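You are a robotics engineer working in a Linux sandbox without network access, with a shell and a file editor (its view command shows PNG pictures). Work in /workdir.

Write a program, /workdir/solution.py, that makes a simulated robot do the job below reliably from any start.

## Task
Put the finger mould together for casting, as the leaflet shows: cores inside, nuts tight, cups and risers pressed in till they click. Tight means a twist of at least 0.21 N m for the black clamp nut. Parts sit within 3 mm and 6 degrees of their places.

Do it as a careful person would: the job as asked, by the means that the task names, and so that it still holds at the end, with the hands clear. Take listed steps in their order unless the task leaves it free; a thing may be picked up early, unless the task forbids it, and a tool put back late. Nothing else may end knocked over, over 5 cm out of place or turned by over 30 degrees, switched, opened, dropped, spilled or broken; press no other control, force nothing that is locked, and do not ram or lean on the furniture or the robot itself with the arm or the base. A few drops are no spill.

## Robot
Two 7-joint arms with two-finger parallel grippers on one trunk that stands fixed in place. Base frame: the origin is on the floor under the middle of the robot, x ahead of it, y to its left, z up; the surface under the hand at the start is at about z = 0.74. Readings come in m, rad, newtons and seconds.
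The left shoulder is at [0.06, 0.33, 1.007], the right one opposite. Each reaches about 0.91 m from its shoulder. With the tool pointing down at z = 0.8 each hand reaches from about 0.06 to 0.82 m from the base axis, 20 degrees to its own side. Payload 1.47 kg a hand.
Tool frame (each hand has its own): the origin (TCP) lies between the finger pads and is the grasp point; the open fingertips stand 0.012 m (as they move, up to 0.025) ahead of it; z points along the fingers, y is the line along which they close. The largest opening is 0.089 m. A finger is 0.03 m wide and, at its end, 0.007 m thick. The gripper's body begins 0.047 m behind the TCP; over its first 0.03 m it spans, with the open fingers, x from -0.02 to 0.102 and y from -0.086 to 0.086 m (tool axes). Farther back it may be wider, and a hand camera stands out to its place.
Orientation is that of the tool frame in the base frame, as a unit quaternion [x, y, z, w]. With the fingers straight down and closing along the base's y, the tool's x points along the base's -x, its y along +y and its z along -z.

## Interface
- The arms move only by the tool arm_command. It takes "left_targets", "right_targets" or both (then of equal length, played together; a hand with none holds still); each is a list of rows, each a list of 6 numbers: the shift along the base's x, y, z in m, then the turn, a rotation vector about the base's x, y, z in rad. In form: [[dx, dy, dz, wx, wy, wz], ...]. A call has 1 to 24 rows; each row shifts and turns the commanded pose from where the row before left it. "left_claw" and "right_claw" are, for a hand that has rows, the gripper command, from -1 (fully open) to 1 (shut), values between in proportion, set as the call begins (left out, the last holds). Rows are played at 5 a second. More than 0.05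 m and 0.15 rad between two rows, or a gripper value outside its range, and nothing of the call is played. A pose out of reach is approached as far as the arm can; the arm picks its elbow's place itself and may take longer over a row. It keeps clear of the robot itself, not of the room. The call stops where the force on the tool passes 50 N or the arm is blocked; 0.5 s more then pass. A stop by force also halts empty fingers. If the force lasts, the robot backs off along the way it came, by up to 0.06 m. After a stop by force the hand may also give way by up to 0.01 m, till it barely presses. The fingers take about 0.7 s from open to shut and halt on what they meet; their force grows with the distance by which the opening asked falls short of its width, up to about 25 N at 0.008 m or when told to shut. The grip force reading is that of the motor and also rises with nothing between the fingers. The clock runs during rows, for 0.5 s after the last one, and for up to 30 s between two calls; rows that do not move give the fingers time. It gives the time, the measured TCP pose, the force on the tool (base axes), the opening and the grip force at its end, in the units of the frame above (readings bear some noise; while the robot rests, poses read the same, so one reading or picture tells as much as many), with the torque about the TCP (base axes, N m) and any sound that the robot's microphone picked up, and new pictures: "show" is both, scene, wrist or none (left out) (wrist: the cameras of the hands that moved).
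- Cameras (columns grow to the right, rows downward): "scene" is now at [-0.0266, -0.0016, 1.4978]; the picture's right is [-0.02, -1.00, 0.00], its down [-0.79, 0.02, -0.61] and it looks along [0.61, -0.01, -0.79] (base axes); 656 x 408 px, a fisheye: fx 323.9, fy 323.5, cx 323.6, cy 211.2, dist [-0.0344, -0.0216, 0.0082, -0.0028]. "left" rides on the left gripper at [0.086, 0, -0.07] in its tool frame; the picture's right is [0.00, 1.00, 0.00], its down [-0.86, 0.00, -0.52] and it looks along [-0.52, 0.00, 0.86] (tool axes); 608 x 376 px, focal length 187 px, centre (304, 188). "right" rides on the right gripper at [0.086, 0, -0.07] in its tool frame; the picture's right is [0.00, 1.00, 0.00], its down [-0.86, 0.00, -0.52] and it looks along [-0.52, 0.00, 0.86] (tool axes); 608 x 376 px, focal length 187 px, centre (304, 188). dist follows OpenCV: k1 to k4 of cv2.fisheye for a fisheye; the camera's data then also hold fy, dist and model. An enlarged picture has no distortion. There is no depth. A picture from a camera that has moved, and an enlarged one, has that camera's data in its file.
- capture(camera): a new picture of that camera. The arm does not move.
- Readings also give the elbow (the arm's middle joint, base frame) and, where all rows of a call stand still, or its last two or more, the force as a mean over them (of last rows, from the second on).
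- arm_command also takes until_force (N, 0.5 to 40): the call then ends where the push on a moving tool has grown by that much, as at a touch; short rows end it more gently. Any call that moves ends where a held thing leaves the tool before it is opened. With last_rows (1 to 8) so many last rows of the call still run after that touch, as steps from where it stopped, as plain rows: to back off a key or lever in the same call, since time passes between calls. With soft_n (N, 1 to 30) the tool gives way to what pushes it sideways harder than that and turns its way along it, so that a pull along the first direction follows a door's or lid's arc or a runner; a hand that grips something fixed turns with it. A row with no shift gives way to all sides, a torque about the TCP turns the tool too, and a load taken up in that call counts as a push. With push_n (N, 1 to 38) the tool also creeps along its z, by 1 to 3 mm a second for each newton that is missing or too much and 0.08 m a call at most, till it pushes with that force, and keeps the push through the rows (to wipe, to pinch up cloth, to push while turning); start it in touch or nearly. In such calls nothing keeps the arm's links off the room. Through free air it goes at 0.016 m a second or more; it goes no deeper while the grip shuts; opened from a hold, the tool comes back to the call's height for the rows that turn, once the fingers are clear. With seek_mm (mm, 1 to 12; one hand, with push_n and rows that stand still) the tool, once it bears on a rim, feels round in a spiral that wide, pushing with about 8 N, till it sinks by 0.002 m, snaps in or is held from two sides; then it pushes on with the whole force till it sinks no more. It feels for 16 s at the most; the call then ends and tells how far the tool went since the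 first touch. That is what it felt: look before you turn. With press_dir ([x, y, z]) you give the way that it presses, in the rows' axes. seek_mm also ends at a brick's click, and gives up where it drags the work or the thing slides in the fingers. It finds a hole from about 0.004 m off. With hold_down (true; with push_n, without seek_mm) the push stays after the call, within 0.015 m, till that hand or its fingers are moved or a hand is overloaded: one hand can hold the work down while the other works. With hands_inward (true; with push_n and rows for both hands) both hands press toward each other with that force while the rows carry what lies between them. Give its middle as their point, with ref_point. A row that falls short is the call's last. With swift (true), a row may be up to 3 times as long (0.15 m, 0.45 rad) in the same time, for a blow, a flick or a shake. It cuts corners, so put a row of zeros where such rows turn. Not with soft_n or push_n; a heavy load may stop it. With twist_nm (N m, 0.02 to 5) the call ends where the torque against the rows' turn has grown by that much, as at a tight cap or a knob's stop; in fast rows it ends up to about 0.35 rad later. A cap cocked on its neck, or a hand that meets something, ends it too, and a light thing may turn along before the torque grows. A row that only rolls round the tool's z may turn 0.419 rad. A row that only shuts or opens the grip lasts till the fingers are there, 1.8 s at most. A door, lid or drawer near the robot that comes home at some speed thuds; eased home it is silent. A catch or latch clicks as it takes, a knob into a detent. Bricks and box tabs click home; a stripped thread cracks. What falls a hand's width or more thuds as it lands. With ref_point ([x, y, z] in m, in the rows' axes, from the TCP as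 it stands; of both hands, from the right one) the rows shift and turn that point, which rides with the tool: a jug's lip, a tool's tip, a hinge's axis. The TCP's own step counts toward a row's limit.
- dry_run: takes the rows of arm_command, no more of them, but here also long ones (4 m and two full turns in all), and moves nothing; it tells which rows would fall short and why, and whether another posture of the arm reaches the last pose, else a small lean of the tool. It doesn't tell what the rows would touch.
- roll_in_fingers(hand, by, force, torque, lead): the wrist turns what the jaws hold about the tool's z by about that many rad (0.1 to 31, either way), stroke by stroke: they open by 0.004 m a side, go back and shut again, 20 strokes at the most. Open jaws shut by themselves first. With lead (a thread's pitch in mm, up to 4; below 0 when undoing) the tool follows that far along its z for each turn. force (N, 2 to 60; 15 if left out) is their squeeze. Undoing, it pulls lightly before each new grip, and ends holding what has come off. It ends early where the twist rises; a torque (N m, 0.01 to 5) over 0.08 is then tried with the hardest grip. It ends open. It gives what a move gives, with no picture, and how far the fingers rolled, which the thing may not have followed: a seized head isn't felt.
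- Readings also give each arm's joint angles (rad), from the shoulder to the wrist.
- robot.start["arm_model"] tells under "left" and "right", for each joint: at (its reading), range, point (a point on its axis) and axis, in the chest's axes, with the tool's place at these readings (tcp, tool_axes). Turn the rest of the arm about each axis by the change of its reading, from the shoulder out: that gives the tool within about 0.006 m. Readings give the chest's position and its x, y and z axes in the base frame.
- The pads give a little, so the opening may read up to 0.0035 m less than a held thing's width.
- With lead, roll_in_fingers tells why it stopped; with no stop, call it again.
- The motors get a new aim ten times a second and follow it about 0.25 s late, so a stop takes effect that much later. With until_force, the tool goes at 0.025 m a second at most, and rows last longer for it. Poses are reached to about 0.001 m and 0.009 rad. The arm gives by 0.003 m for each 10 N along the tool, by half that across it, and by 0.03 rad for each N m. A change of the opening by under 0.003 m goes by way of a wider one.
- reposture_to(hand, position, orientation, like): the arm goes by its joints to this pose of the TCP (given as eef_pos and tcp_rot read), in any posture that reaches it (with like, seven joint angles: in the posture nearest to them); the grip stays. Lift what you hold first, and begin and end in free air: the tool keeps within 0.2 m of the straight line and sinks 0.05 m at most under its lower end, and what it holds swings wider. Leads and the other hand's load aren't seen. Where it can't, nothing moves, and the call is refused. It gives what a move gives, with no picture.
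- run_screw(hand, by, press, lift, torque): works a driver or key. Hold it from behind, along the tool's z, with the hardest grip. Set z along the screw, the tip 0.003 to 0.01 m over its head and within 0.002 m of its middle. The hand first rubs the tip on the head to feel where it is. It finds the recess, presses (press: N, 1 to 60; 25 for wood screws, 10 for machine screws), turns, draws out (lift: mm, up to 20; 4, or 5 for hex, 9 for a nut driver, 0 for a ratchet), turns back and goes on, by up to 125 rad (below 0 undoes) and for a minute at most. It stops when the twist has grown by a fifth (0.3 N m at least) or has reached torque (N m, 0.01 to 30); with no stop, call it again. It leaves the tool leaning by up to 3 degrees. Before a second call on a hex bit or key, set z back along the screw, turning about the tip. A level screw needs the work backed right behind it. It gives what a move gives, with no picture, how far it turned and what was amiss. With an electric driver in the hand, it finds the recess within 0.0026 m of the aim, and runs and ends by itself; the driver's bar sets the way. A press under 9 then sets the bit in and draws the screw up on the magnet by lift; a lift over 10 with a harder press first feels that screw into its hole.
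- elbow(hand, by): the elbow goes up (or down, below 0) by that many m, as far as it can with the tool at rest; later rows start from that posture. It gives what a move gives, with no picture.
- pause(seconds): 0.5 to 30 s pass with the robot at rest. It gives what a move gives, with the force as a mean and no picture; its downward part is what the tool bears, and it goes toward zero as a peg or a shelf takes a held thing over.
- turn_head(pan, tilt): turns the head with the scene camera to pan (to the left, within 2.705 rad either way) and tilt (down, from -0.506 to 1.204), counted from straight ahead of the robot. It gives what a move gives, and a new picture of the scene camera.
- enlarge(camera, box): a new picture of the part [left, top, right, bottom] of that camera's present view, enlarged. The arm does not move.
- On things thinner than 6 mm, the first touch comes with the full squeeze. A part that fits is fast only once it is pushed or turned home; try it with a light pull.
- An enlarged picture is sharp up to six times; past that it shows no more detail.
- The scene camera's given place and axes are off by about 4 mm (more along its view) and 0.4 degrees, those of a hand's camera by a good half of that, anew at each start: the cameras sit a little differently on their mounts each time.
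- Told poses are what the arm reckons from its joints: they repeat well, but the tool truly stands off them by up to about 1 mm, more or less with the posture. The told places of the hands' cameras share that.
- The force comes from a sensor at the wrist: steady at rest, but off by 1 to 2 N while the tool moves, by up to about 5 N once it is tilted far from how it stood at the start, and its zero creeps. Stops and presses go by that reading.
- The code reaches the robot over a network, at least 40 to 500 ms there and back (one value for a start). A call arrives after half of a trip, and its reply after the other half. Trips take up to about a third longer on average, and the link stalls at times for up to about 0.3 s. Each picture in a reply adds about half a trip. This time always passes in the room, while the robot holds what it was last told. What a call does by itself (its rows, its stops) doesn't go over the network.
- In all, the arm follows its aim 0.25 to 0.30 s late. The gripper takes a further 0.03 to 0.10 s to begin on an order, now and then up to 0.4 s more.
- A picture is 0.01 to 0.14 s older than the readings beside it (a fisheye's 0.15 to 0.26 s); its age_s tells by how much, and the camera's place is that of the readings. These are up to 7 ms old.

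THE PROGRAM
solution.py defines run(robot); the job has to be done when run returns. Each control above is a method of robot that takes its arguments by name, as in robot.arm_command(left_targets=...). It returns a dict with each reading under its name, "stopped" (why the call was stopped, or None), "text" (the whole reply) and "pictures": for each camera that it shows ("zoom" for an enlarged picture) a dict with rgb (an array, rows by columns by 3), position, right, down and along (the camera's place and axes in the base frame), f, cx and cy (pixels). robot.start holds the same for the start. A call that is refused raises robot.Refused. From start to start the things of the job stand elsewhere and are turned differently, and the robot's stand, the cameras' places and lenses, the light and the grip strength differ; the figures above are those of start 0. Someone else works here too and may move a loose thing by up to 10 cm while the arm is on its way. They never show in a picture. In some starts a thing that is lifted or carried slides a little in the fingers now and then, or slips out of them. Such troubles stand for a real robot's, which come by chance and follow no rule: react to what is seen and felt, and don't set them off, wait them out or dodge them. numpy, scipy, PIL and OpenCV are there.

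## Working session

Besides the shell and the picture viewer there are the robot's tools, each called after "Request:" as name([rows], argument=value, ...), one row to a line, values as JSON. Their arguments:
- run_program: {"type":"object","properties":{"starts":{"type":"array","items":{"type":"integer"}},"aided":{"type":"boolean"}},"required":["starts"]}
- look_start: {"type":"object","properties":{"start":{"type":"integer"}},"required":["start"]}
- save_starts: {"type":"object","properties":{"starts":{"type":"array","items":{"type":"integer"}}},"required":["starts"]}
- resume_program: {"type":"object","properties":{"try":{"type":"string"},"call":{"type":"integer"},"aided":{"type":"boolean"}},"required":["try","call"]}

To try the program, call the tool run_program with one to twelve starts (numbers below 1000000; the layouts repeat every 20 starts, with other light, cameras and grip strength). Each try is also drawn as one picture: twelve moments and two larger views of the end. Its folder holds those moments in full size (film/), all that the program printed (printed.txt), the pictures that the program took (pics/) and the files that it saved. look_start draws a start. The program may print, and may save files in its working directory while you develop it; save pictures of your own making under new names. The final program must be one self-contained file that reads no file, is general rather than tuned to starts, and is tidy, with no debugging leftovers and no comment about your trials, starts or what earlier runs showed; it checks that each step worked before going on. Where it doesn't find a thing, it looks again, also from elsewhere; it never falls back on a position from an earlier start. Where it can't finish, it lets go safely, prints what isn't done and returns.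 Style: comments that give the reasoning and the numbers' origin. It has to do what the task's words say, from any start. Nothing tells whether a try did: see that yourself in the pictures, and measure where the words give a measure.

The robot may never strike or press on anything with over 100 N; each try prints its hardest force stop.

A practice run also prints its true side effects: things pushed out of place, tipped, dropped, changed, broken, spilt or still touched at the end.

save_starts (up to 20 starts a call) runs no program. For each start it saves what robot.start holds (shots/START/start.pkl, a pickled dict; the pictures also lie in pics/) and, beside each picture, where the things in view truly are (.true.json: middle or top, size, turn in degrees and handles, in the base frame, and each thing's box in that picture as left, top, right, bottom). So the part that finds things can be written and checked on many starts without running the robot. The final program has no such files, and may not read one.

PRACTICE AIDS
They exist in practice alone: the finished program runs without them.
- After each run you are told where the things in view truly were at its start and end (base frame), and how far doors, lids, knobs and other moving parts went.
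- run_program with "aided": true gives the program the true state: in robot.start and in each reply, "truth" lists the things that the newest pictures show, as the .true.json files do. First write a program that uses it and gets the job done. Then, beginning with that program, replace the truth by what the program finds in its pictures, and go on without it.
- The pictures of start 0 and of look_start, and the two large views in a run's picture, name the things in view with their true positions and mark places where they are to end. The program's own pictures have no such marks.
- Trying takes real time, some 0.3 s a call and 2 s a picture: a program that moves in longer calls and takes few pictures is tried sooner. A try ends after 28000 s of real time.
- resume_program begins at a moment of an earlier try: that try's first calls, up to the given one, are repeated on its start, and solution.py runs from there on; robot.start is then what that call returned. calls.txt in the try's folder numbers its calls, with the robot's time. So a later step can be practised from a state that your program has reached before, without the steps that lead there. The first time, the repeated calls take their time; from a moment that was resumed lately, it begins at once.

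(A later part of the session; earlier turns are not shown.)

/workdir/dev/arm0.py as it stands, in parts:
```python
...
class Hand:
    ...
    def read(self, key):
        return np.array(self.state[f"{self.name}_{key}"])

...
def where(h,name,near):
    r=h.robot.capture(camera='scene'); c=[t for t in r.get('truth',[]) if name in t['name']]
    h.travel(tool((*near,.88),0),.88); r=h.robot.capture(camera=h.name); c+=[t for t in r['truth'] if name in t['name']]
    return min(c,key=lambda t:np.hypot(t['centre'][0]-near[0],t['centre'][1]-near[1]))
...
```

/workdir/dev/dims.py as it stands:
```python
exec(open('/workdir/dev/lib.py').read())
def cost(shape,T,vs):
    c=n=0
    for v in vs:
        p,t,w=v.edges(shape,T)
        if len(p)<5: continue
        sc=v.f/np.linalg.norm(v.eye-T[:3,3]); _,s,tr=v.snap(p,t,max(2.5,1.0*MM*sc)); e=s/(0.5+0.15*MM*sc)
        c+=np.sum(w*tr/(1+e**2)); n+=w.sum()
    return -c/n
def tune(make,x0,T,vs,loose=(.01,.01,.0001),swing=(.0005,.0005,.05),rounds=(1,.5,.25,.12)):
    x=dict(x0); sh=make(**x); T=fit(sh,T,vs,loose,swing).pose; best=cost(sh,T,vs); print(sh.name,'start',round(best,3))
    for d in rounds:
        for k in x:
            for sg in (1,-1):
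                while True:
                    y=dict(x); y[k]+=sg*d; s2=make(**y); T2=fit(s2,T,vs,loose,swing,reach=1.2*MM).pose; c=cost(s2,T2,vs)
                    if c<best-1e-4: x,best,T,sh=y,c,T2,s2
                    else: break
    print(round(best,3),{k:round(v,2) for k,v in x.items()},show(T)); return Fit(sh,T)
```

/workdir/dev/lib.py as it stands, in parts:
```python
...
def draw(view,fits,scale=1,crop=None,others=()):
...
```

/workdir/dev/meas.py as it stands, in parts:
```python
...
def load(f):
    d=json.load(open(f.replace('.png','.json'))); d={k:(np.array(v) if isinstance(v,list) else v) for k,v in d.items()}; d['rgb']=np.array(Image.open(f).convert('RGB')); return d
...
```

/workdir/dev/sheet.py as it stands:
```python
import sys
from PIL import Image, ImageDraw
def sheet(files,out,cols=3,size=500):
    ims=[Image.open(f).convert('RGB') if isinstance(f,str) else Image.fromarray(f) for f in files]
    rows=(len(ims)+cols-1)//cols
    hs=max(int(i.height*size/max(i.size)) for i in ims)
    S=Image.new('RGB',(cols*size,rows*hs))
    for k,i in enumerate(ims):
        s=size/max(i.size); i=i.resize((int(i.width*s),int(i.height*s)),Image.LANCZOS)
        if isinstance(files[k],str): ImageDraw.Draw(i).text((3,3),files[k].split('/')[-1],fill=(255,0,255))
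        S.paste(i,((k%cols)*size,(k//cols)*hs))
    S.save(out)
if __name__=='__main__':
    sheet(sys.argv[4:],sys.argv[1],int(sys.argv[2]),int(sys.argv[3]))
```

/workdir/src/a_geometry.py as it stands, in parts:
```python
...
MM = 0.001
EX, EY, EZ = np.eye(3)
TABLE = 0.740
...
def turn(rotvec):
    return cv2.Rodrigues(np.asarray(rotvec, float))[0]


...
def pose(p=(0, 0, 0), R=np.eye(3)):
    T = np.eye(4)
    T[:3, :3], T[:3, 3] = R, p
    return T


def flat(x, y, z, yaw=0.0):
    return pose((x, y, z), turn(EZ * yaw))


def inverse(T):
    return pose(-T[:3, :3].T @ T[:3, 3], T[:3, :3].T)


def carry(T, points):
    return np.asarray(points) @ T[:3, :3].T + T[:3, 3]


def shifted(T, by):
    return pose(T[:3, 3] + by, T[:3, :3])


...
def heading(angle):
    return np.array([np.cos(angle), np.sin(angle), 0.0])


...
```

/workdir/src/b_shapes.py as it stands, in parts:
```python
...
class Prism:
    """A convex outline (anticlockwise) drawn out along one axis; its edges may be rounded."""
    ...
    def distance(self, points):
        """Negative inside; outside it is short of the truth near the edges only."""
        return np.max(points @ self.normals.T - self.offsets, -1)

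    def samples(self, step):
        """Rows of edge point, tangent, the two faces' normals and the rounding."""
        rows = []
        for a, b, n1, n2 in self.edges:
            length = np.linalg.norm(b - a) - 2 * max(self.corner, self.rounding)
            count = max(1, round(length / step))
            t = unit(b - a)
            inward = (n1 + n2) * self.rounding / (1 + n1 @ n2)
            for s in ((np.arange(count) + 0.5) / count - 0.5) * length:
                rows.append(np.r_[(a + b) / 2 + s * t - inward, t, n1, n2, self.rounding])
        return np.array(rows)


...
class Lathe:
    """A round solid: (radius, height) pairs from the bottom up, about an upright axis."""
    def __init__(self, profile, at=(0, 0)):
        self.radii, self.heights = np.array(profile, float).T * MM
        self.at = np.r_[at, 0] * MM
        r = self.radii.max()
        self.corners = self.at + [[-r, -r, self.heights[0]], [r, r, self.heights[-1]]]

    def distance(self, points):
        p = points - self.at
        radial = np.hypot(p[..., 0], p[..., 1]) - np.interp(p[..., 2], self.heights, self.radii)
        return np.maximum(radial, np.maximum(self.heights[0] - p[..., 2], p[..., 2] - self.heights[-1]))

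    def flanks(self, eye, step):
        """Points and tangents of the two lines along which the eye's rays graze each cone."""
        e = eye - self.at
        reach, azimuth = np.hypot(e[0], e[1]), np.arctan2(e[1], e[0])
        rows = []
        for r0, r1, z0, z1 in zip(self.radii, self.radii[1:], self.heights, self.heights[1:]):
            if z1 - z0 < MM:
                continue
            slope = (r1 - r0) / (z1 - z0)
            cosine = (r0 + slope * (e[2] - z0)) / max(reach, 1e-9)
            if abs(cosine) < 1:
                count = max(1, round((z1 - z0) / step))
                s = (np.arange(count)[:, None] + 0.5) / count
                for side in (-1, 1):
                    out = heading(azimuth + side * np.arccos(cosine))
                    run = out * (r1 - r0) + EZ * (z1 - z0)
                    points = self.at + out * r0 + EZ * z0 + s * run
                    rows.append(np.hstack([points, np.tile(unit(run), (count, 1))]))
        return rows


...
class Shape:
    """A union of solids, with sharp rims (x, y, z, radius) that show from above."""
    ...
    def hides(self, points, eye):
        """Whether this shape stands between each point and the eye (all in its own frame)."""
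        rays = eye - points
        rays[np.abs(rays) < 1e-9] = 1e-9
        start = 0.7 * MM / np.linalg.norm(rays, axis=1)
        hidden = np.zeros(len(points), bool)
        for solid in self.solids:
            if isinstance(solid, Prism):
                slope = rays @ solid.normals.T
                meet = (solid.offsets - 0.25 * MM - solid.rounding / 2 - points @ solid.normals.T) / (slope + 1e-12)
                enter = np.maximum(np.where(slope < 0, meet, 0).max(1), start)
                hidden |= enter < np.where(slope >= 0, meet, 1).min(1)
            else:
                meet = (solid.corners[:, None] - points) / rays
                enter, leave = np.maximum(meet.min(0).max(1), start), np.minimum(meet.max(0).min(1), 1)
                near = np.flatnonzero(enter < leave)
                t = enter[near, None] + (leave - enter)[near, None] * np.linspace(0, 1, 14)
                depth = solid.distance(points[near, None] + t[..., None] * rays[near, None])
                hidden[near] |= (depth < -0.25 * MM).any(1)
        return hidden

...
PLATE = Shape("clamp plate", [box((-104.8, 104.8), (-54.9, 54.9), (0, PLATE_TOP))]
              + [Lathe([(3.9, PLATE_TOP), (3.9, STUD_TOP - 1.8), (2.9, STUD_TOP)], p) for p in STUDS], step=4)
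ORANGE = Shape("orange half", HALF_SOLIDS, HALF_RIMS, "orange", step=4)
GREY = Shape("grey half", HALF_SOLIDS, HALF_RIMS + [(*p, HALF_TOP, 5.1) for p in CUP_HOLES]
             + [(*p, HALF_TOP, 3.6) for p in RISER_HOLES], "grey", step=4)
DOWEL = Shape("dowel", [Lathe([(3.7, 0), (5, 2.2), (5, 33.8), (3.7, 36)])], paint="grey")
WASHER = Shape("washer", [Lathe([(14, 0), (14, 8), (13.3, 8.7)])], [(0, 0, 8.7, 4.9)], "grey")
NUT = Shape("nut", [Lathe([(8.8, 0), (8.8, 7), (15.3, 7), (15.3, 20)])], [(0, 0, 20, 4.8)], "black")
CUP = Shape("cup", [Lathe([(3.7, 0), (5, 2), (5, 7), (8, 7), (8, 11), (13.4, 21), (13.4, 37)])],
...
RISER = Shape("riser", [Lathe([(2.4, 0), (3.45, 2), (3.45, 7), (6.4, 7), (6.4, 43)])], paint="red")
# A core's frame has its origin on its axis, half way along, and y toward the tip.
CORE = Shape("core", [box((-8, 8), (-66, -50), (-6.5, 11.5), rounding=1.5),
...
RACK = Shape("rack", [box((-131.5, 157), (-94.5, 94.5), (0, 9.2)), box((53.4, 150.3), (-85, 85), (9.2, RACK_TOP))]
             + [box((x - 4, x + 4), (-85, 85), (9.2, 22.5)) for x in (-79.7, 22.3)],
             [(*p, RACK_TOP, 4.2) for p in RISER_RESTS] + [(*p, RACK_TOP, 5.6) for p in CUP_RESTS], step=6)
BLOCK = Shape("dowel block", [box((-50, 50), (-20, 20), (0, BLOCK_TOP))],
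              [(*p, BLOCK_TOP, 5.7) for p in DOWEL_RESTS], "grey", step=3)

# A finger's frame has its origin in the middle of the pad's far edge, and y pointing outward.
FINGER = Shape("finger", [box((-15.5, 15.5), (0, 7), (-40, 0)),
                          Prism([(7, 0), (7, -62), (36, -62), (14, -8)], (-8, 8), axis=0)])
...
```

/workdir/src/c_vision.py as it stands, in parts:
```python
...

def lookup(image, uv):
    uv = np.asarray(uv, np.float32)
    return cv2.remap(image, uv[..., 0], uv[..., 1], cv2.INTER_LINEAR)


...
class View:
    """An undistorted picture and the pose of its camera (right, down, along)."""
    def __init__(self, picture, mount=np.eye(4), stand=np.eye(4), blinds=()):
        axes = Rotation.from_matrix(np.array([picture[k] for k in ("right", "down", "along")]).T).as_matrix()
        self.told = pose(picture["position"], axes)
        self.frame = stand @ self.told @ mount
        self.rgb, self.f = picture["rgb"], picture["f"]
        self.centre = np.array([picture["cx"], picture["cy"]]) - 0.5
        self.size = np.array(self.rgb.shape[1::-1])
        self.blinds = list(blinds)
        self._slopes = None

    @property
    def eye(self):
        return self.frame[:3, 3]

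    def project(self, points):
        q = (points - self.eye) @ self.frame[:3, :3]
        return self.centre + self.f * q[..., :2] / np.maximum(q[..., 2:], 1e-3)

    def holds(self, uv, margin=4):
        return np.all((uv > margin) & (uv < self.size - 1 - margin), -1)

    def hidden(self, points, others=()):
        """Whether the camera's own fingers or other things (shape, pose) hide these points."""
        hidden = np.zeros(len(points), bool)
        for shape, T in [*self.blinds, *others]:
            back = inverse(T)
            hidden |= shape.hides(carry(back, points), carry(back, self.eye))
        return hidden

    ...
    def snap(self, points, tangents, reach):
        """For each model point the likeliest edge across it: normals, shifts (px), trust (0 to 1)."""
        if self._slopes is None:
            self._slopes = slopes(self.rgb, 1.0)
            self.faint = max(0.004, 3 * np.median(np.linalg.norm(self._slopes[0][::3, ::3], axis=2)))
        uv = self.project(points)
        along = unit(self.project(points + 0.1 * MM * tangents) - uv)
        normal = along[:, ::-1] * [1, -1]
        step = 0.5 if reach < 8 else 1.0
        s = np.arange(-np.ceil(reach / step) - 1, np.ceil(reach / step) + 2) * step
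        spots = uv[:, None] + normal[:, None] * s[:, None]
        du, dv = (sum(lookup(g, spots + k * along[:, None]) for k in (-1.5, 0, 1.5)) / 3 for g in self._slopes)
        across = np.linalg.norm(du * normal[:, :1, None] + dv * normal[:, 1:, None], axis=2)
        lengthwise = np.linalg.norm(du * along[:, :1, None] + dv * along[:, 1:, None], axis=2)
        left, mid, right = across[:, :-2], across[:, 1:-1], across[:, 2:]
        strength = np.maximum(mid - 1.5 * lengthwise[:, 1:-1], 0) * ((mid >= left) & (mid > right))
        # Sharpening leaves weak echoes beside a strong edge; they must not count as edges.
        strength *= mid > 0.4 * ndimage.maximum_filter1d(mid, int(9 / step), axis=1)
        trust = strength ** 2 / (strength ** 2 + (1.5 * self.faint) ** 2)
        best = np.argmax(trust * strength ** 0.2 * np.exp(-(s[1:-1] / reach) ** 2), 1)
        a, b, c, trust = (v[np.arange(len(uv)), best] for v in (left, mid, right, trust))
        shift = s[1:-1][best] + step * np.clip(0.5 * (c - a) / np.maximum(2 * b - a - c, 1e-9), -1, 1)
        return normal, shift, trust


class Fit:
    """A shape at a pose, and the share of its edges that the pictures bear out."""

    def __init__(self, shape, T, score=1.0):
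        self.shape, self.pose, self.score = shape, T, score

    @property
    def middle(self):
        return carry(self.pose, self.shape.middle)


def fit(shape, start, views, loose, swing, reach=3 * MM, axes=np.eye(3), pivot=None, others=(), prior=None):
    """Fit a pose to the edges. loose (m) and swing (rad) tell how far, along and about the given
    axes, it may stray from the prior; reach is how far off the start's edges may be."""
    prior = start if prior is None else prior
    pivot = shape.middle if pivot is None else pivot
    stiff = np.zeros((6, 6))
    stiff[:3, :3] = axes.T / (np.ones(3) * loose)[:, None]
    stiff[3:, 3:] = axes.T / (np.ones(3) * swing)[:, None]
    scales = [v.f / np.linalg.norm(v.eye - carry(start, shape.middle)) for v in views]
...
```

View /workdir/pics/a.png

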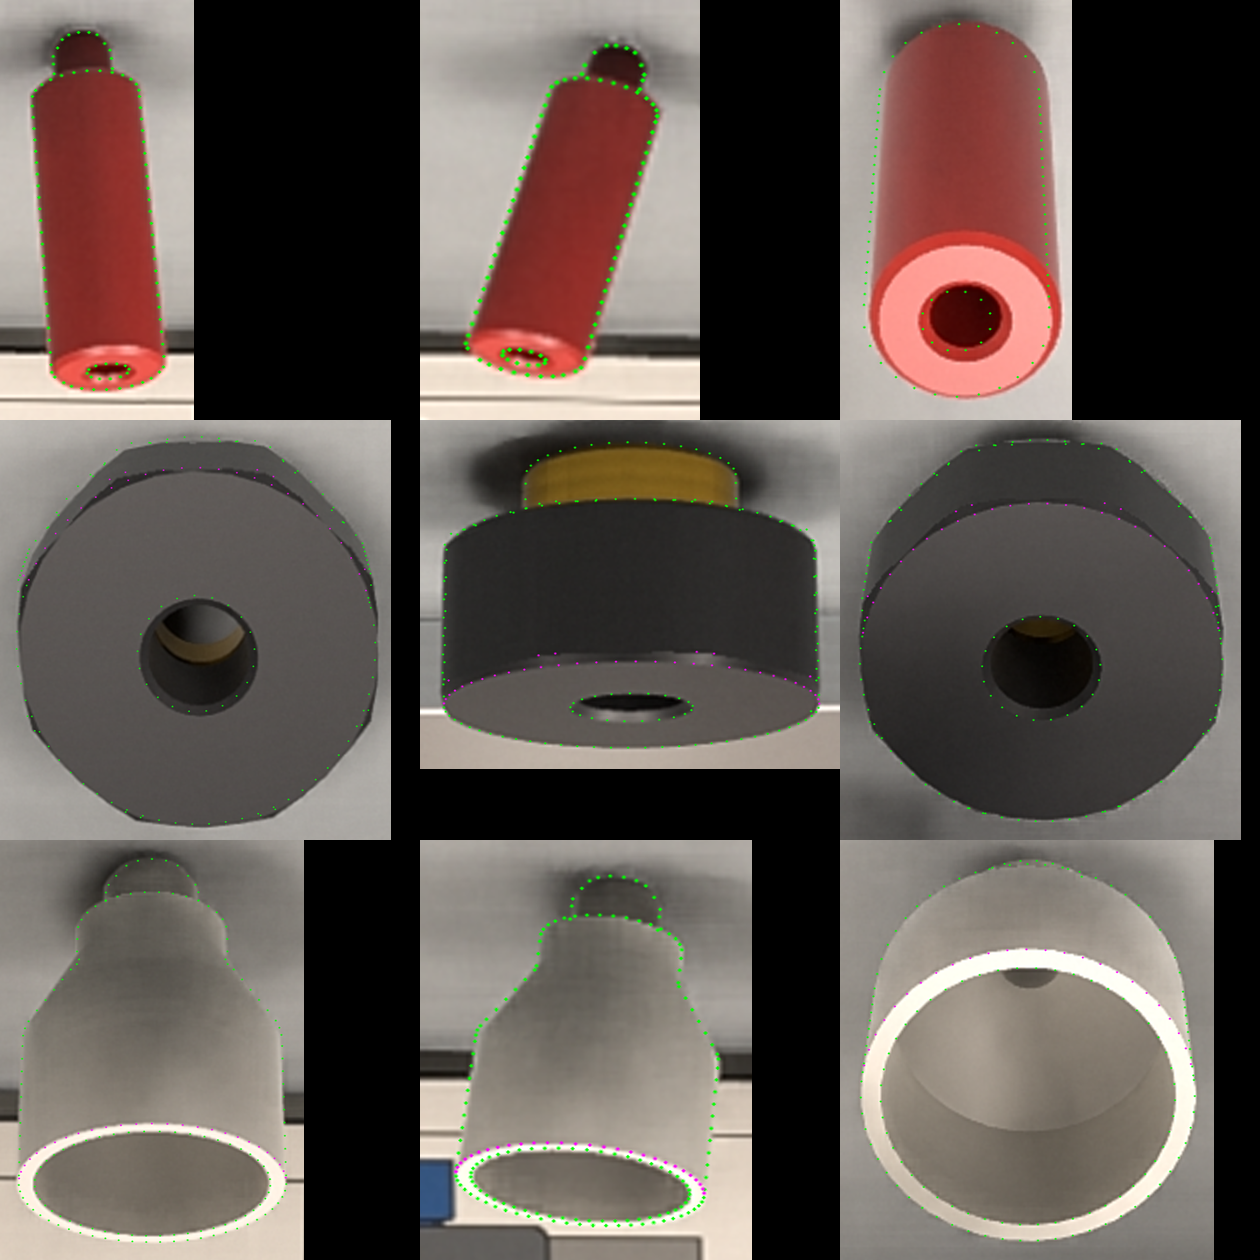

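```bash
cd /workdir; python - <<'E'
s=open('src/b_shapes.py').read()
old=s[s.index('NUT = Shape('):s.index("# A core's frame")]
new='''NUT = Shape("nut", [Lathe([(8.8, 0), (8.8, 7)]), Lathe([(14.7, 7), (14.7, 19), (15.2, 19), (15.2, 19.9)]),
                    Prism([16 * heading(a)[:2] for a in (np.arange(8) + 0.5) * np.pi / 4], (7, 19))],
            [(0, 0, 19.9, 4.9)], "black")
CUP = Shape("cup", [Lathe([(3.7, 0), (5, 2), (5, 7), (8, 7), (8, 11.7), (13.45, 20.7), (13.45, 37)])],
            [(0, 0, 37, 11.9)], "grey")
RISER = Shape("riser", [Lathe([(2.4, 0), (3.45, 2), (3.45, 7.2), (6.45, 7.2), (6.45, 42.3), (5.85, 42.9)])],
              [(0, 0, 42.9, 5.85), (0, 0, 42.9, 3.15)], "red")
'''
s=s.replace(old,new)
s=s.replace('''
# A finger's frame''','''# The leaflet is a tent card; its frame has the origin in the middle of its front foot.
LEAFLET = Shape("leaflet", [Prism([(0, 0), (0, 300), (262, 170)], (-210, 210), axis=1)], step=10)

# A finger's frame''')
open('src/b_shapes.py','w').write(s)
E
cat > dev/t_mos.py <<'E'
exec(open('dev/lib.py').read())
def tiles(n): return [e['pic'] for e in pickle.load(open(f'runs/{"005" if n<10 else "006"}_start{n}/log.pkl','rb')) if e['tag']=='tile']
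def mosaic(pictures, grain=0.55*MM, low=(0.16,-0.52), high=(0.84,0.72)):
    views=[View(p) for p in pictures]; eye=views[0].eye
    size=np.round((np.array(high)-low)[::-1]/grain).astype(int)
    f=(eye[2]-TABLE)/grain
    centre=np.array([high[1]-eye[1],high[0]-eye[0]])/grain
    K=lambda f,c: np.array([[f,0,c[0]],[0,f,c[1]],[0,0,1]])
    axes=np.array([-EY,-EX,-EZ]).T
    total=np.zeros((size[1],size[0],4),np.float32)
    for v in views:
        H=K(v.f,v.centre)@v.frame[:3,:3].T@axes@np.linalg.inv(K(f,centre))
        ramp=[np.minimum(np.arange(n),np.arange(n)[::-1]).clip(0,60)**2 for n in v.size]
        w=np.outer(ramp[1],ramp[0]).astype(np.float32)[...,None]
        total+=cv2.warpPerspective(np.dstack([v.rgb*w,w]),H,tuple(size),flags=cv2.INTER_LINEAR|cv2.WARP_INVERSE_MAP)
    rgb=(total[...,:3]/np.maximum(total[...,3:],1e-6)).astype(np.uint8)
    return View(dict(rgb=rgb,f=f,cx=centre[0]+.5,cy=centre[1]+.5,position=eye,right=-EY,down=-EX,along=-EZ))
if __name__=='__main__':
    ims=[]
    for n in map(int,sys.argv[1:]):
        v=mosaic(tiles(n)); ims.append(draw(v,[Fit(LEAFLET,flat(.6795,.0745,.74,.021))] if n==0 else []))
    sheet(ims,'pics/a.png',1,1500)
E
python dev/t_mos.py 0 14
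```

```text
(no output)
```

View /workdir/pics/a.png

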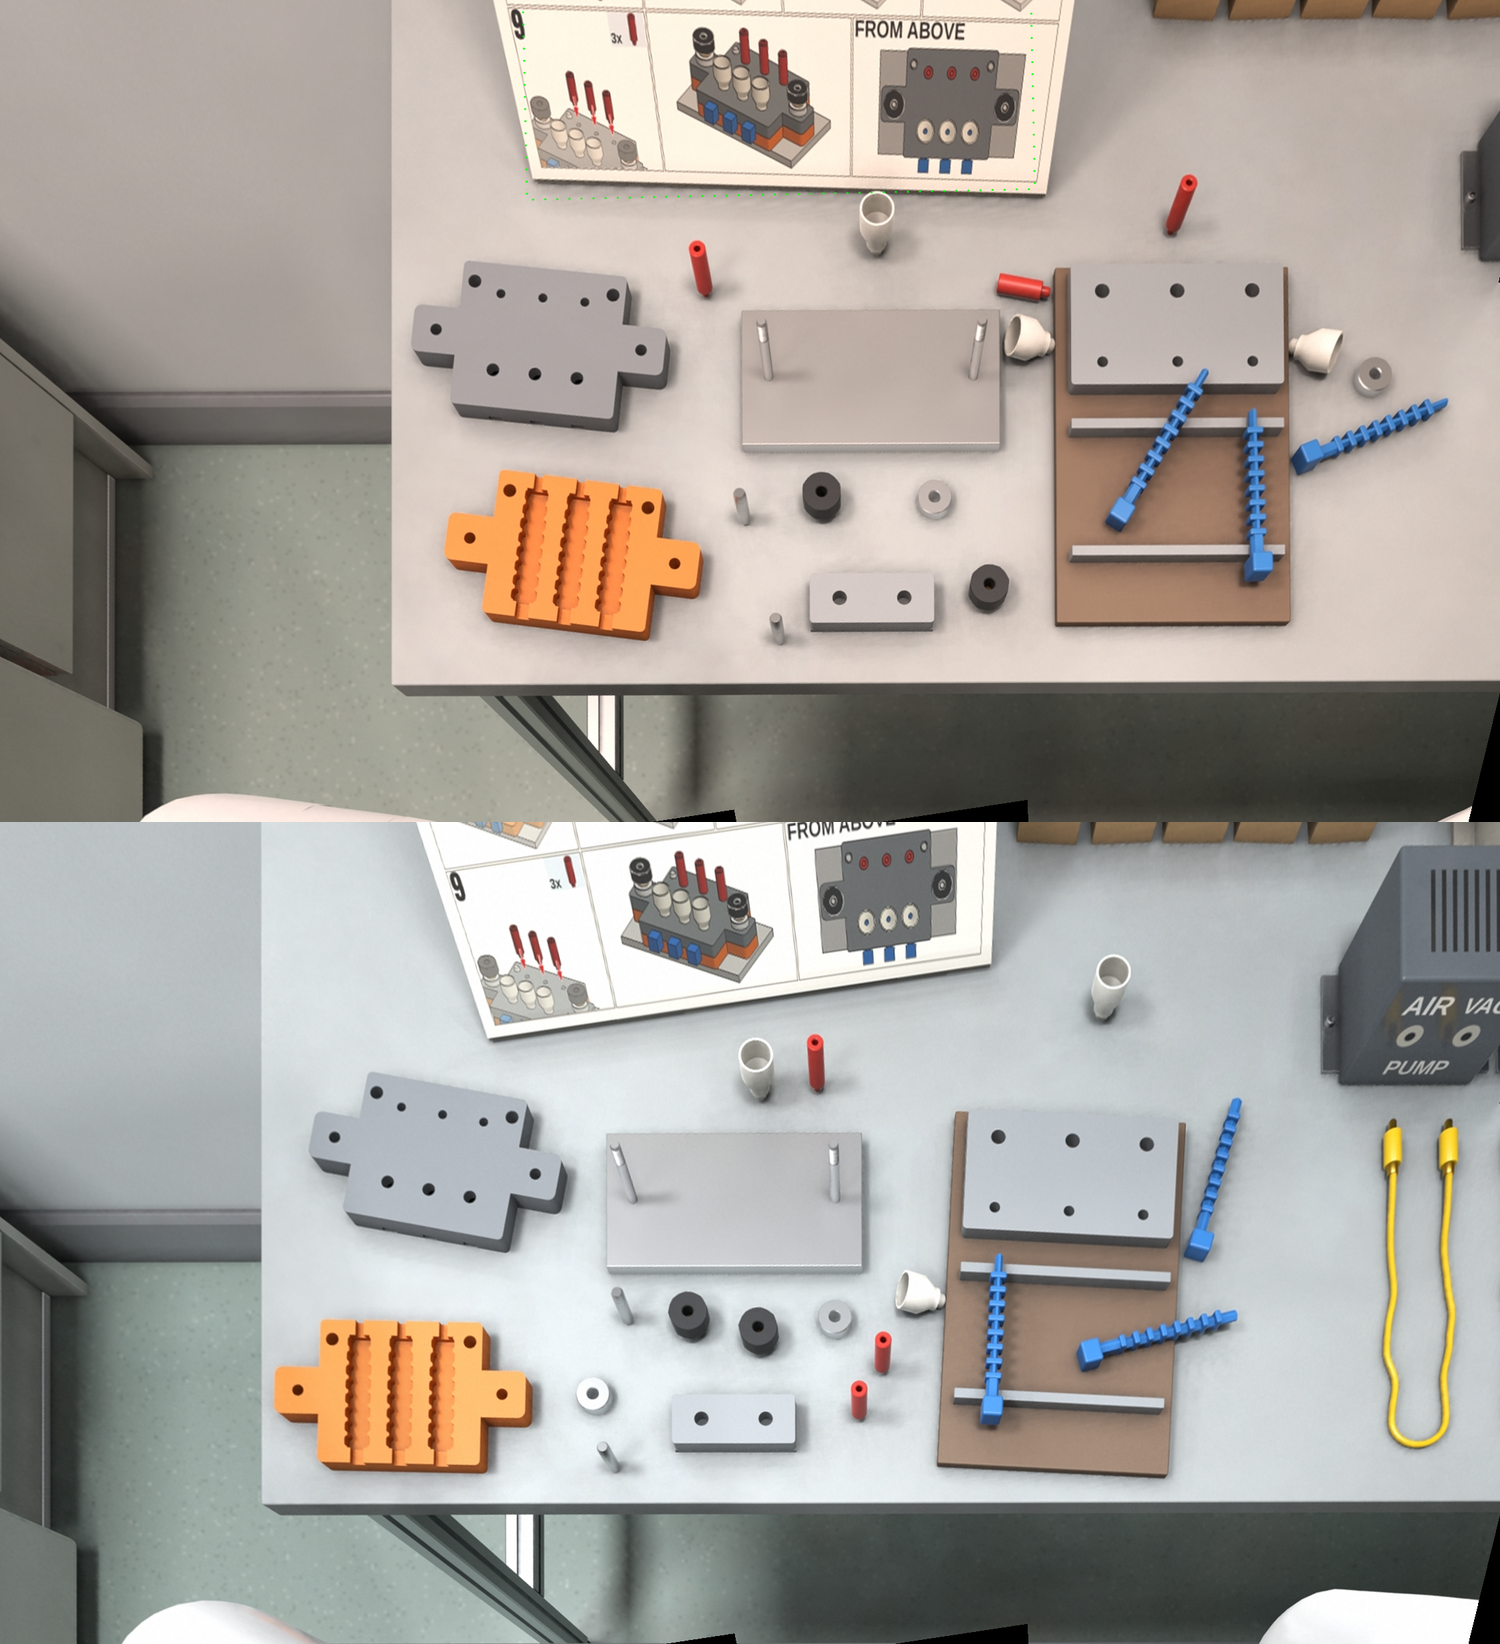

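```bash
cd /workdir
python - <<'E'
s=open('src/b_shapes.py').read()
s=s.replace("Prism([(0, 0), (0, 300), (262, 170)], (-210, 210), axis=1)","Prism([(0, 0), (262, 170), (0, 300)], (-210, 210), axis=1)")
# roofs
s=s.replace('''    def samples(self, step):''','''    def roof(self, feet, up):
        """How far along up each line from feet leaves the solid; -1 where it misses."""
        slope = self.normals @ up
        meet = (self.offsets - feet @ self.normals.T) / np.where(np.abs(slope) < 1e-9, 1e-9, slope)
        top = meet[..., slope > -1e-9].min(-1)
        return np.where(top >= meet[..., slope <= -1e-9].max(-1), top, -1)

    def samples(self, step):''')
s=s.replace('''        r = self.radii.max()
        self.corners = self.at + [[-r, -r, self.heights[0]], [r, r, self.heights[-1]]]
''','''        r = self.radii.max()
        self.corners = self.at + [[x, y, z] for z in self.heights[[0, -1]] for x in (-r, r) for y in (-r, r)]
''')
s=s.replace('''    def flanks(self, eye, step):''','''    def roof(self, feet, up):
        levels = (self.corners - feet[0, 0]) @ up
        top = np.full(feet.shape[:2], -1.0)
        for level in np.arange(levels.min(), levels.max() + 0.5 * MM, 0.5 * MM):
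            top[self.distance(feet + level * up) < 0.1 * MM] = level
        return top

    def flanks(self, eye, step):''')
s=s.replace("meet = (solid.corners[:, None] - points) / rays","meet = (solid.corners[[0, -1], None] - points) / rays")
open('src/b_shapes.py','w').write(s)

s=open('src/c_vision.py').read()
old=s[s.index('class Fit:'):s.index('def fit(')]
new='''class Thing:
    """A shape at a pose, and the share of its edges that the pictures bear out."""

    def __init__(self, shape, T, score=1.0):
        self.shape, self.pose, self.score = shape, T, score
        self._roofs = None

    @property
    def middle(self):
        return carry(self.pose, self.shape.middle)

    @property
    def corners(self):
        return carry(self.pose, np.vstack([solid.corners for solid in self.shape.solids]))

    def roof(self, points, level=0):
        """The height of its top over each point, with the thing grown sideways by MARGINS[level]."""
        if self._roofs is None:
            self._origin = self.corners[:, :2].min(0) - MARGINS[-1] - 2 * MM
            size = np.ceil((self.corners[:, :2].max(0) + MARGINS[-1] + 3 * MM - self._origin) / MM).astype(int)
            feet = np.zeros((*size, 3))
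            feet[..., :2] = self._origin + np.moveaxis(np.indices(size), 0, -1) * MM
            feet = carry(inverse(self.pose), feet)
            top = np.max([solid.roof(feet, self.pose[2, :3]) for solid in self.shape.solids], 0).astype(np.float32)
            self._roofs = [cv2.dilate(top, disc(margin / MM)) for margin in MARGINS]
        top = self._roofs[level]
        i, j = (np.clip((points[..., k] - self._origin[k]) / MM + 0.5, 0, top.shape[k] - 1).astype(int) for k in (0, 1))
        return top[i, j]


def ground(things, points, level=0):
    """The height of the table, or of what stands on it, under each point."""
    top = np.full(points.shape[:-1], TABLE)
    for thing in things:
        top = np.maximum(top, thing.roof(points, level))
    return top


'''
s=s.replace(old,new).replace('Fit(','Thing(')
s=s.replace("for shape, T in [*self.blinds, *others]:\n            back = inverse(T)\n            hidden |= shape.hides(","for thing in [*self.blinds, *others]:\n            back = inverse(thing.pose)\n            hidden |= thing.shape.hides(")
s=s.replace("or other things (shape, pose) hide","or other things hide")
s=s.replace('''def lookup(image, uv):''','''# Sideways clearances by which grasps are ranked: from a close fit up to ample room.
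MARGINS = np.array([0, 1.5, 3, 6, 11]) * MM


def disc(radius):
    reach = np.arange(-int(radius), int(radius) + 1)
    return (np.hypot(*np.meshgrid(reach, reach)) <= radius + 0.01).astype(np.uint8)


def lookup(image, uv):''')
open('src/c_vision.py','w').write(s)
E
sed -i 's/Fit(/Thing(/g' dev/dims.py dev/t_mos.py dev/t_jaw.py
cat > src/d_find.py <<'E'


# ---------------------------------------------------------------------------
# Finding the things on the table.
# ---------------------------------------------------------------------------

def mosaic(views, low, high, grain=0.55 * MM):
    """Pictures from one eye, joined into a view that looks straight down on a part of the table."""
    def lens(f, centre):
        return np.array([[f, 0, centre[0]], [0, f, centre[1]], [0, 0, 1]])

    eye = views[0].eye
    size = np.round((np.subtract(high, low))[::-1] / grain).astype(int)
    f, centre = (eye[2] - TABLE) / grain, (high - eye[:2])[::-1] / grain
    total = np.zeros((size[1], size[0], 4), np.float32)
    for view in views:
        H = lens(view.f, view.centre) @ view.frame[:3, :3].T @ np.array([-EY, -EX, -EZ]) @ np.linalg.inv(lens(f, centre))
        across, down = (np.minimum(np.arange(n), np.arange(n)[::-1]).clip(0, 60) ** 2 for n in view.size)
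        feather = np.outer(down, across).astype(np.float32)[..., None]
        total += cv2.warpPerspective(np.dstack([view.rgb * feather, feather]), H, tuple(size),
                                     flags=cv2.INTER_LINEAR | cv2.WARP_INVERSE_MAP)
    plain = np.median(views[0].rgb, (0, 1)).astype(np.float32)
    rgb = ((total[..., :3] + plain) / (total[..., 3:] + 1)).astype(np.uint8)
    return View(dict(rgb=rgb, f=f, cx=centre[0] + 0.5, cy=centre[1] + 0.5, position=eye,
                     right=-EY, down=-EX, along=-EZ), blinds=views[0].blinds)


def paints(rgb):
    """Masks of the parts' colours. Ratios hold in any light; colour casts move them by about 0.1."""
    r, g, b = np.moveaxis(np.log(cv2.blur(rgb, (3, 3)).astype(np.float32) + 8), 2, 0)
    dark = np.maximum(r, b) < np.percentile(g[::4, ::4], 70) - 0.55
    masks = {"red": (r - g > 0.5) & (g - b < 0.3), "orange": (r - b > 0.7) & (g - b > 0.25),
             "blue": (b - r > 0.45) & (b - g > 0.12), "black": dark & (np.abs(r - b) < 0.3),
             "grey": ~dark & (np.abs(r - b) < 0.35), "dark": dark}
    return {name: mask.astype(np.uint8) for name, mask in masks.items()}


def resting(shape, tilt=0.0):
    """The shape tipped by tilt (degrees) about its y, with its middle over the origin, lying on z = 0."""
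    R = turn(EY * np.radians(tilt))
    rims = np.vstack([shape.hoops[:, :3], shape.straight[:, :3]]) @ R.T
    middle = R @ shape.middle if tilt else np.zeros(3)
    return pose((-middle[0], 0, -rims[:, 2].min()), R)


def spun(T, count, span=2 * np.pi, first=0.0):
    return [flat(0, 0, 0, first + span * k / count) @ T for k in range(count)]


def ways_to_lie(shape):
    """The poses to look for. The tilts are those at which two rims of a part touch the table."""
    if shape in (RACK, LEAFLET):
        return spun(np.eye(4), 17, 0.68, -0.32)
    if shape in (PLATE, ORANGE, GREY, BLOCK):
        return spun(np.eye(4), 60, np.pi)
    lying = {DOWEL: [90], RISER: [90], CUP: [68.3], NUT: [47, 90], WASHER: []}[shape]
    poses = [resting(shape)] + [resting(shape, 180)] * (shape in (RISER, CUP, NUT))
    return poses + [T for tilt in lying for T in (spun(resting(shape, tilt), 18, np.pi) if shape is DOWEL
                                                  else spun(resting(shape, tilt), 30))]


class Search:
    """Slides outlines over a mosaic and counts how many of their points meet an edge of the right slant."""
    SLANTS = 12

    def __init__(self, view):
        self.view, self.paints = view, paints(view.rgb)
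        du, dv = view.slopes
        uu, uv, vv = (np.sum(a * b, 2) for a, b in ((du, du), (du, dv), (dv, dv)))
        self.edges = []
        for slant in np.arange(self.SLANTS) * np.pi / self.SLANTS:
            c, s = float(np.cos(slant)), float(np.sin(slant))
            across = np.maximum(uu * c * c + 2 * uv * c * s + vv * s * s, 0)
            strength = np.maximum(np.sqrt(across) - 1.5 * np.sqrt(np.maximum(uu + vv - across, 0)), 0)
            strength *= strength > 0.4 * cv2.dilate(strength, disc(4))
            self.edges.append((255 * strength ** 2 / (strength ** 2 + float(1.5 * view.faint) ** 2)).astype(np.uint8))
        self.maps = None

    def claim(self, thing, whole):
        """Edges that a thing explains can't count for another."""
        used = np.zeros(self.view.rgb.shape[:2], np.uint8)
        for u, v in self.view.project(self.view.edges(thing.shape, thing.pose, step=MM)[0]).round().astype(int):
            cv2.circle(used, (int(u), int(v)), 3, 1, -1)
        for solid in thing.shape.solids if whole else ():
            outline = cv2.convexHull(self.view.project(carry(thing.pose, solid.corners)).round().astype(np.int32))
            cv2.fillConvexPoly(used, outline, 1)
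        for edges in self.edges:
            edges[used > 0] = 0
        self.maps = None

    def prepare(self, spread):
        if self.maps is None or self.spread != spread:
            # Where edges are dense, any outline meets some: the local mean is taken off.
            wide = [cv2.dilate(edges, disc(spread)) for edges in self.edges]
            self.maps = np.array([(w / 2 - 0.3 * cv2.blur(w, (31, 31))).astype(np.int8) for w in wide])
            self.busy = cv2.blur(np.max(self.edges, 0), (41, 41))
            self.spread = spread

    def scores(self, shape, T, places):
        """The match of the shape at T, shifted to each of these places (which lie near each other)."""
        view, centre = self.view, places.mean(0)
        points, tangents, weight = shape.outline(carry(inverse(T), view.eye - centre))
        points, tangents = carry(T, points), tangents @ T[:3, :3].T
        uv = view.project(points + centre)
        pick = np.flatnonzero(view.holds(uv, -200))
        pick = pick[::max(1, len(pick) // 50)]
        if len(pick) < 10:
            return np.zeros(len(places))
        along = view.project(points[pick] + centre + MM * tangents[pick]) - uv[pick]
        slant = np.round(np.arctan2(along[:, 0], -along[:, 1]) * self.SLANTS / np.pi).astype(int) % self.SLANTS
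        u, v = np.moveaxis(np.clip(view.project(places[:, None] + points[pick]) + 0.5, 0, view.size - 1).astype(int), 2, 0)
        return self.maps[slant, v, u] @ weight[pick] / (127 * weight[pick].sum())

    def painted(self, shape, T):
        uv = self.view.project(carry(T, shape.body))
        return lookup(self.paints[shape.paint], uv[None]).mean() if shape.paint else 1.0

    def candidates(self, shape, poses, floor, count):
        """The likeliest poses of a shape; floor gives the height of the ground at given points."""
        view, big = self.view, shape.radius > 0.05
        self.prepare(5 if big else 2)
        step = 6 if big else 3
        uv = np.moveaxis(np.mgrid[:view.size[0]:step, :view.size[1]:step], 0, -1).reshape(-1, 2)
        if shape.paint:
            uv = uv[cv2.dilate(self.paints[shape.paint], disc(8))[uv[:, 1], uv[:, 0]] > 0]
        if not big:
            uv = uv[self.busy[uv[:, 1], uv[:, 0]] > 14]
        places = view.on_plane(uv, TABLE + (0 if big else shape.middle[2]))
        places[:, 2] = floor(places)
        # An outline changes with the angle of view, so it is drawn anew for each patch of the table.
        patches = np.floor(places[:, :2] / (view.eye[2] - TABLE) / (0.8 if big else 0.22)) @ [1, 100]
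        best, which = np.zeros(len(places)), np.zeros(len(places), int)
        for patch in np.unique(patches):
            near = np.flatnonzero(patches == patch)
            table = np.array([self.scores(shape, T, places[near]) for T in poses])
            best[near], which[near] = table.max(0), table.argmax(0)
        found = []
        for _ in range(count):
            if len(best) and best.max() > 0.15:
                k = best.argmax()
                found.append(Thing(shape, shifted(poses[which[k]], places[k]), best[k]))
                best[np.linalg.norm(places - places[k], axis=1) < 0.012] = 0
        return found
E
python - <<'E'
s=open('/workdir/src/c_vision.py').read()
s=s.replace('''        self.blinds = list(blinds)
        self._slopes = None
''','''        self.blinds = list(blinds)

    @cached_property
    def slopes(self):
        return slopes(self.rgb, 1.0)

    @cached_property
    def faint(self):
        """The slope that the picture's grain alone reaches."""
        return max(0.004, 3 * np.median(np.linalg.norm(self.slopes[0][::3, ::3], axis=2)))
''')
s=s.replace('''        if self._slopes is None:
            self._slopes = slopes(self.rgb, 1.0)
            self.faint = max(0.004, 3 * np.median(np.linalg.norm(self._slopes[0][::3, ::3], axis=2)))
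''','').replace('for g in self._slopes','for g in self.slopes')
s=s.replace('''    def holds(self''','''    def on_plane(self, uv, height):
        rays = np.c_[(uv - self.centre) / self.f, np.ones(len(uv))] @ self.frame[:3, :3].T
        return self.eye + rays * (height - self.eye[2]) / rays[:, 2:]

    def holds(self''')
open('/workdir/src/c_vision.py','w').write(s)
s=open('/workdir/src/a_geometry.py').read()
open('/workdir/src/a_geometry.py','w').write('from functools import cached_property\n\n'+s)
s=open('/workdir/src/d_find.py').read()
s=s.replace('''        for u, v in self.view.project(self.view.edges(thing.shape, thing.pose, step=MM)[0]).round().astype(int):
            cv2.circle(used, (int(u), int(v)), 3, 1, -1)
''','''        points, tangents, _ = self.view.edges(thing.shape, thing.pose)
        dashes = self.view.project(points[:, None] + tangents[:, None] * thing.shape.step * np.array([[-0.5], [0.5]]))
        cv2.polylines(used, dashes.round().astype(np.int32), False, 1, 5)
''')
open('/workdir/src/d_find.py','w').write(s)
E
cat > dev/t_find.py <<'E'
exec(open('dev/lib.py').read())
def tiles(n): return [e['pic'] for e in pickle.load(open(f'runs/{"005" if n<10 else "006"}_start{n}/log.pkl','rb')) if e['tag']=='tile']
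def scene(n): return mosaic([View(p) for p in tiles(n)],(0.17,-0.52),(0.84,0.68))
if __name__=='__main__':
  for n in map(int,sys.argv[1:]):
    t=time.time(); v=scene(n); S=Search(v); print('prep',time.time()-t); things=[]
    for shape in (LEAFLET,RACK,ORANGE,GREY,PLATE,BLOCK):
        t=time.time(); c=S.candidates(shape,ways_to_lie(shape),lambda p:TABLE,3); t1=time.time()-t
        f=[fit(shape,k.pose,[v],(.02,.02,.0005),(.003,.003,.1),reach=.004) for k in c]
        print(shape.name,round(t1,1),[(round(a.score,2),round(b.score,2)) for a,b in zip(c,f)]); b=max(f,key=lambda f:f.score); things.append(b); S.claim(b,shape is LEAFLET)
    fixed=things[1:]
    for shape in (NUT,RISER,CUP,WASHER,DOWEL):
        t=time.time(); c=S.candidates(shape,ways_to_lie(shape),lambda p:ground(fixed,p),6); t1=time.time()-t
        f=[fit(shape,k.pose,[v],(.02,.02,.0005),(.01,.01,.2),reach=.002) for k in c]
        print(shape.name,round(t1,1),[(round(a.score,2),round(b.score,2),round(S.painted(shape,b.pose),1)) for a,b in zip(c,f)]); things+=f[:3 if shape in(CUP,RISER) else 2]
    sheet([draw(v,things)],'pics/a.png',1,1800)
E
python dev/t_find.py 0 2>&1 | sed 's/np.float64//g'
```

```text
prep 2.1784725189208984
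leaflet 8.1 [((0.53), (0.86)), ((0.53), (0.54)), ((0.49), (0.9))]
rack 6.5 [((0.53), (0.72)), ((0.39), (0.39)), ((0.38), (0.4))]
orange half 1.0 [((0.51), (0.71)), ((0.34), (0.27)), ((0.34), (0.22))]
grey half 20.8 [((0.52), (0.62)), ((0.3), (0.12)), ((0.3), (0.14))]
clamp plate 24.8 [((0.54), (0.68)), ((0.37), (0.4)), ((0.35), (0.5))]
dowel block 22.2 [((0.57), (0.92)), ((0.38), (0.22)), ((0.38), (0.14))]
nut 21.0 [((0.69), (0.84), (1.0)), ((0.65), (0.88), (0.9)), ((0.53), (0.76), (0.3)), ((0.53), (0.38), (0.9)), ((0.52), (0.37), (0.9)), ((0.52), (0.54), (0.0))]
riser 0.4 [((0.76), (0.82), (1.0)), ((0.72), (0.85), (1.0)), ((0.72), (0.95), (1.0)), ((0.68), (0.7), (1.0)), ((0.62), (0.82), (1.0)), ((0.4), (0.33), (0.2))]
cup 21.6 [((0.67), (0.89), (1.0)), ((0.62), (0.85), (1.0)), ((0.62), (0.83), (1.0)), ((0.5), (0.51), (1.0)), ((0.49), (0.65), (1.0)), ((0.48), (0.65), (0.6))]
washer 1.1 [((0.7), (0.85), (0.8)), ((0.67), (0.86), (1.0)), ((0.42), (0.46), (1.0)), ((0.36), (0.33), (0.7)), ((0.34), (0.32), (1.0)), ((0.34), (0.42), (1.0))]
dowel 15.0 [((0.71), (0.87), (1.0)), ((0.68), (0.84), (0.9)), ((0.66), (0.71), (1.0)), ((0.64), (0.77), (0.0)), ((0.57), (0.72), (1.0)), ((0.56), (0.41), (0.0))]
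```

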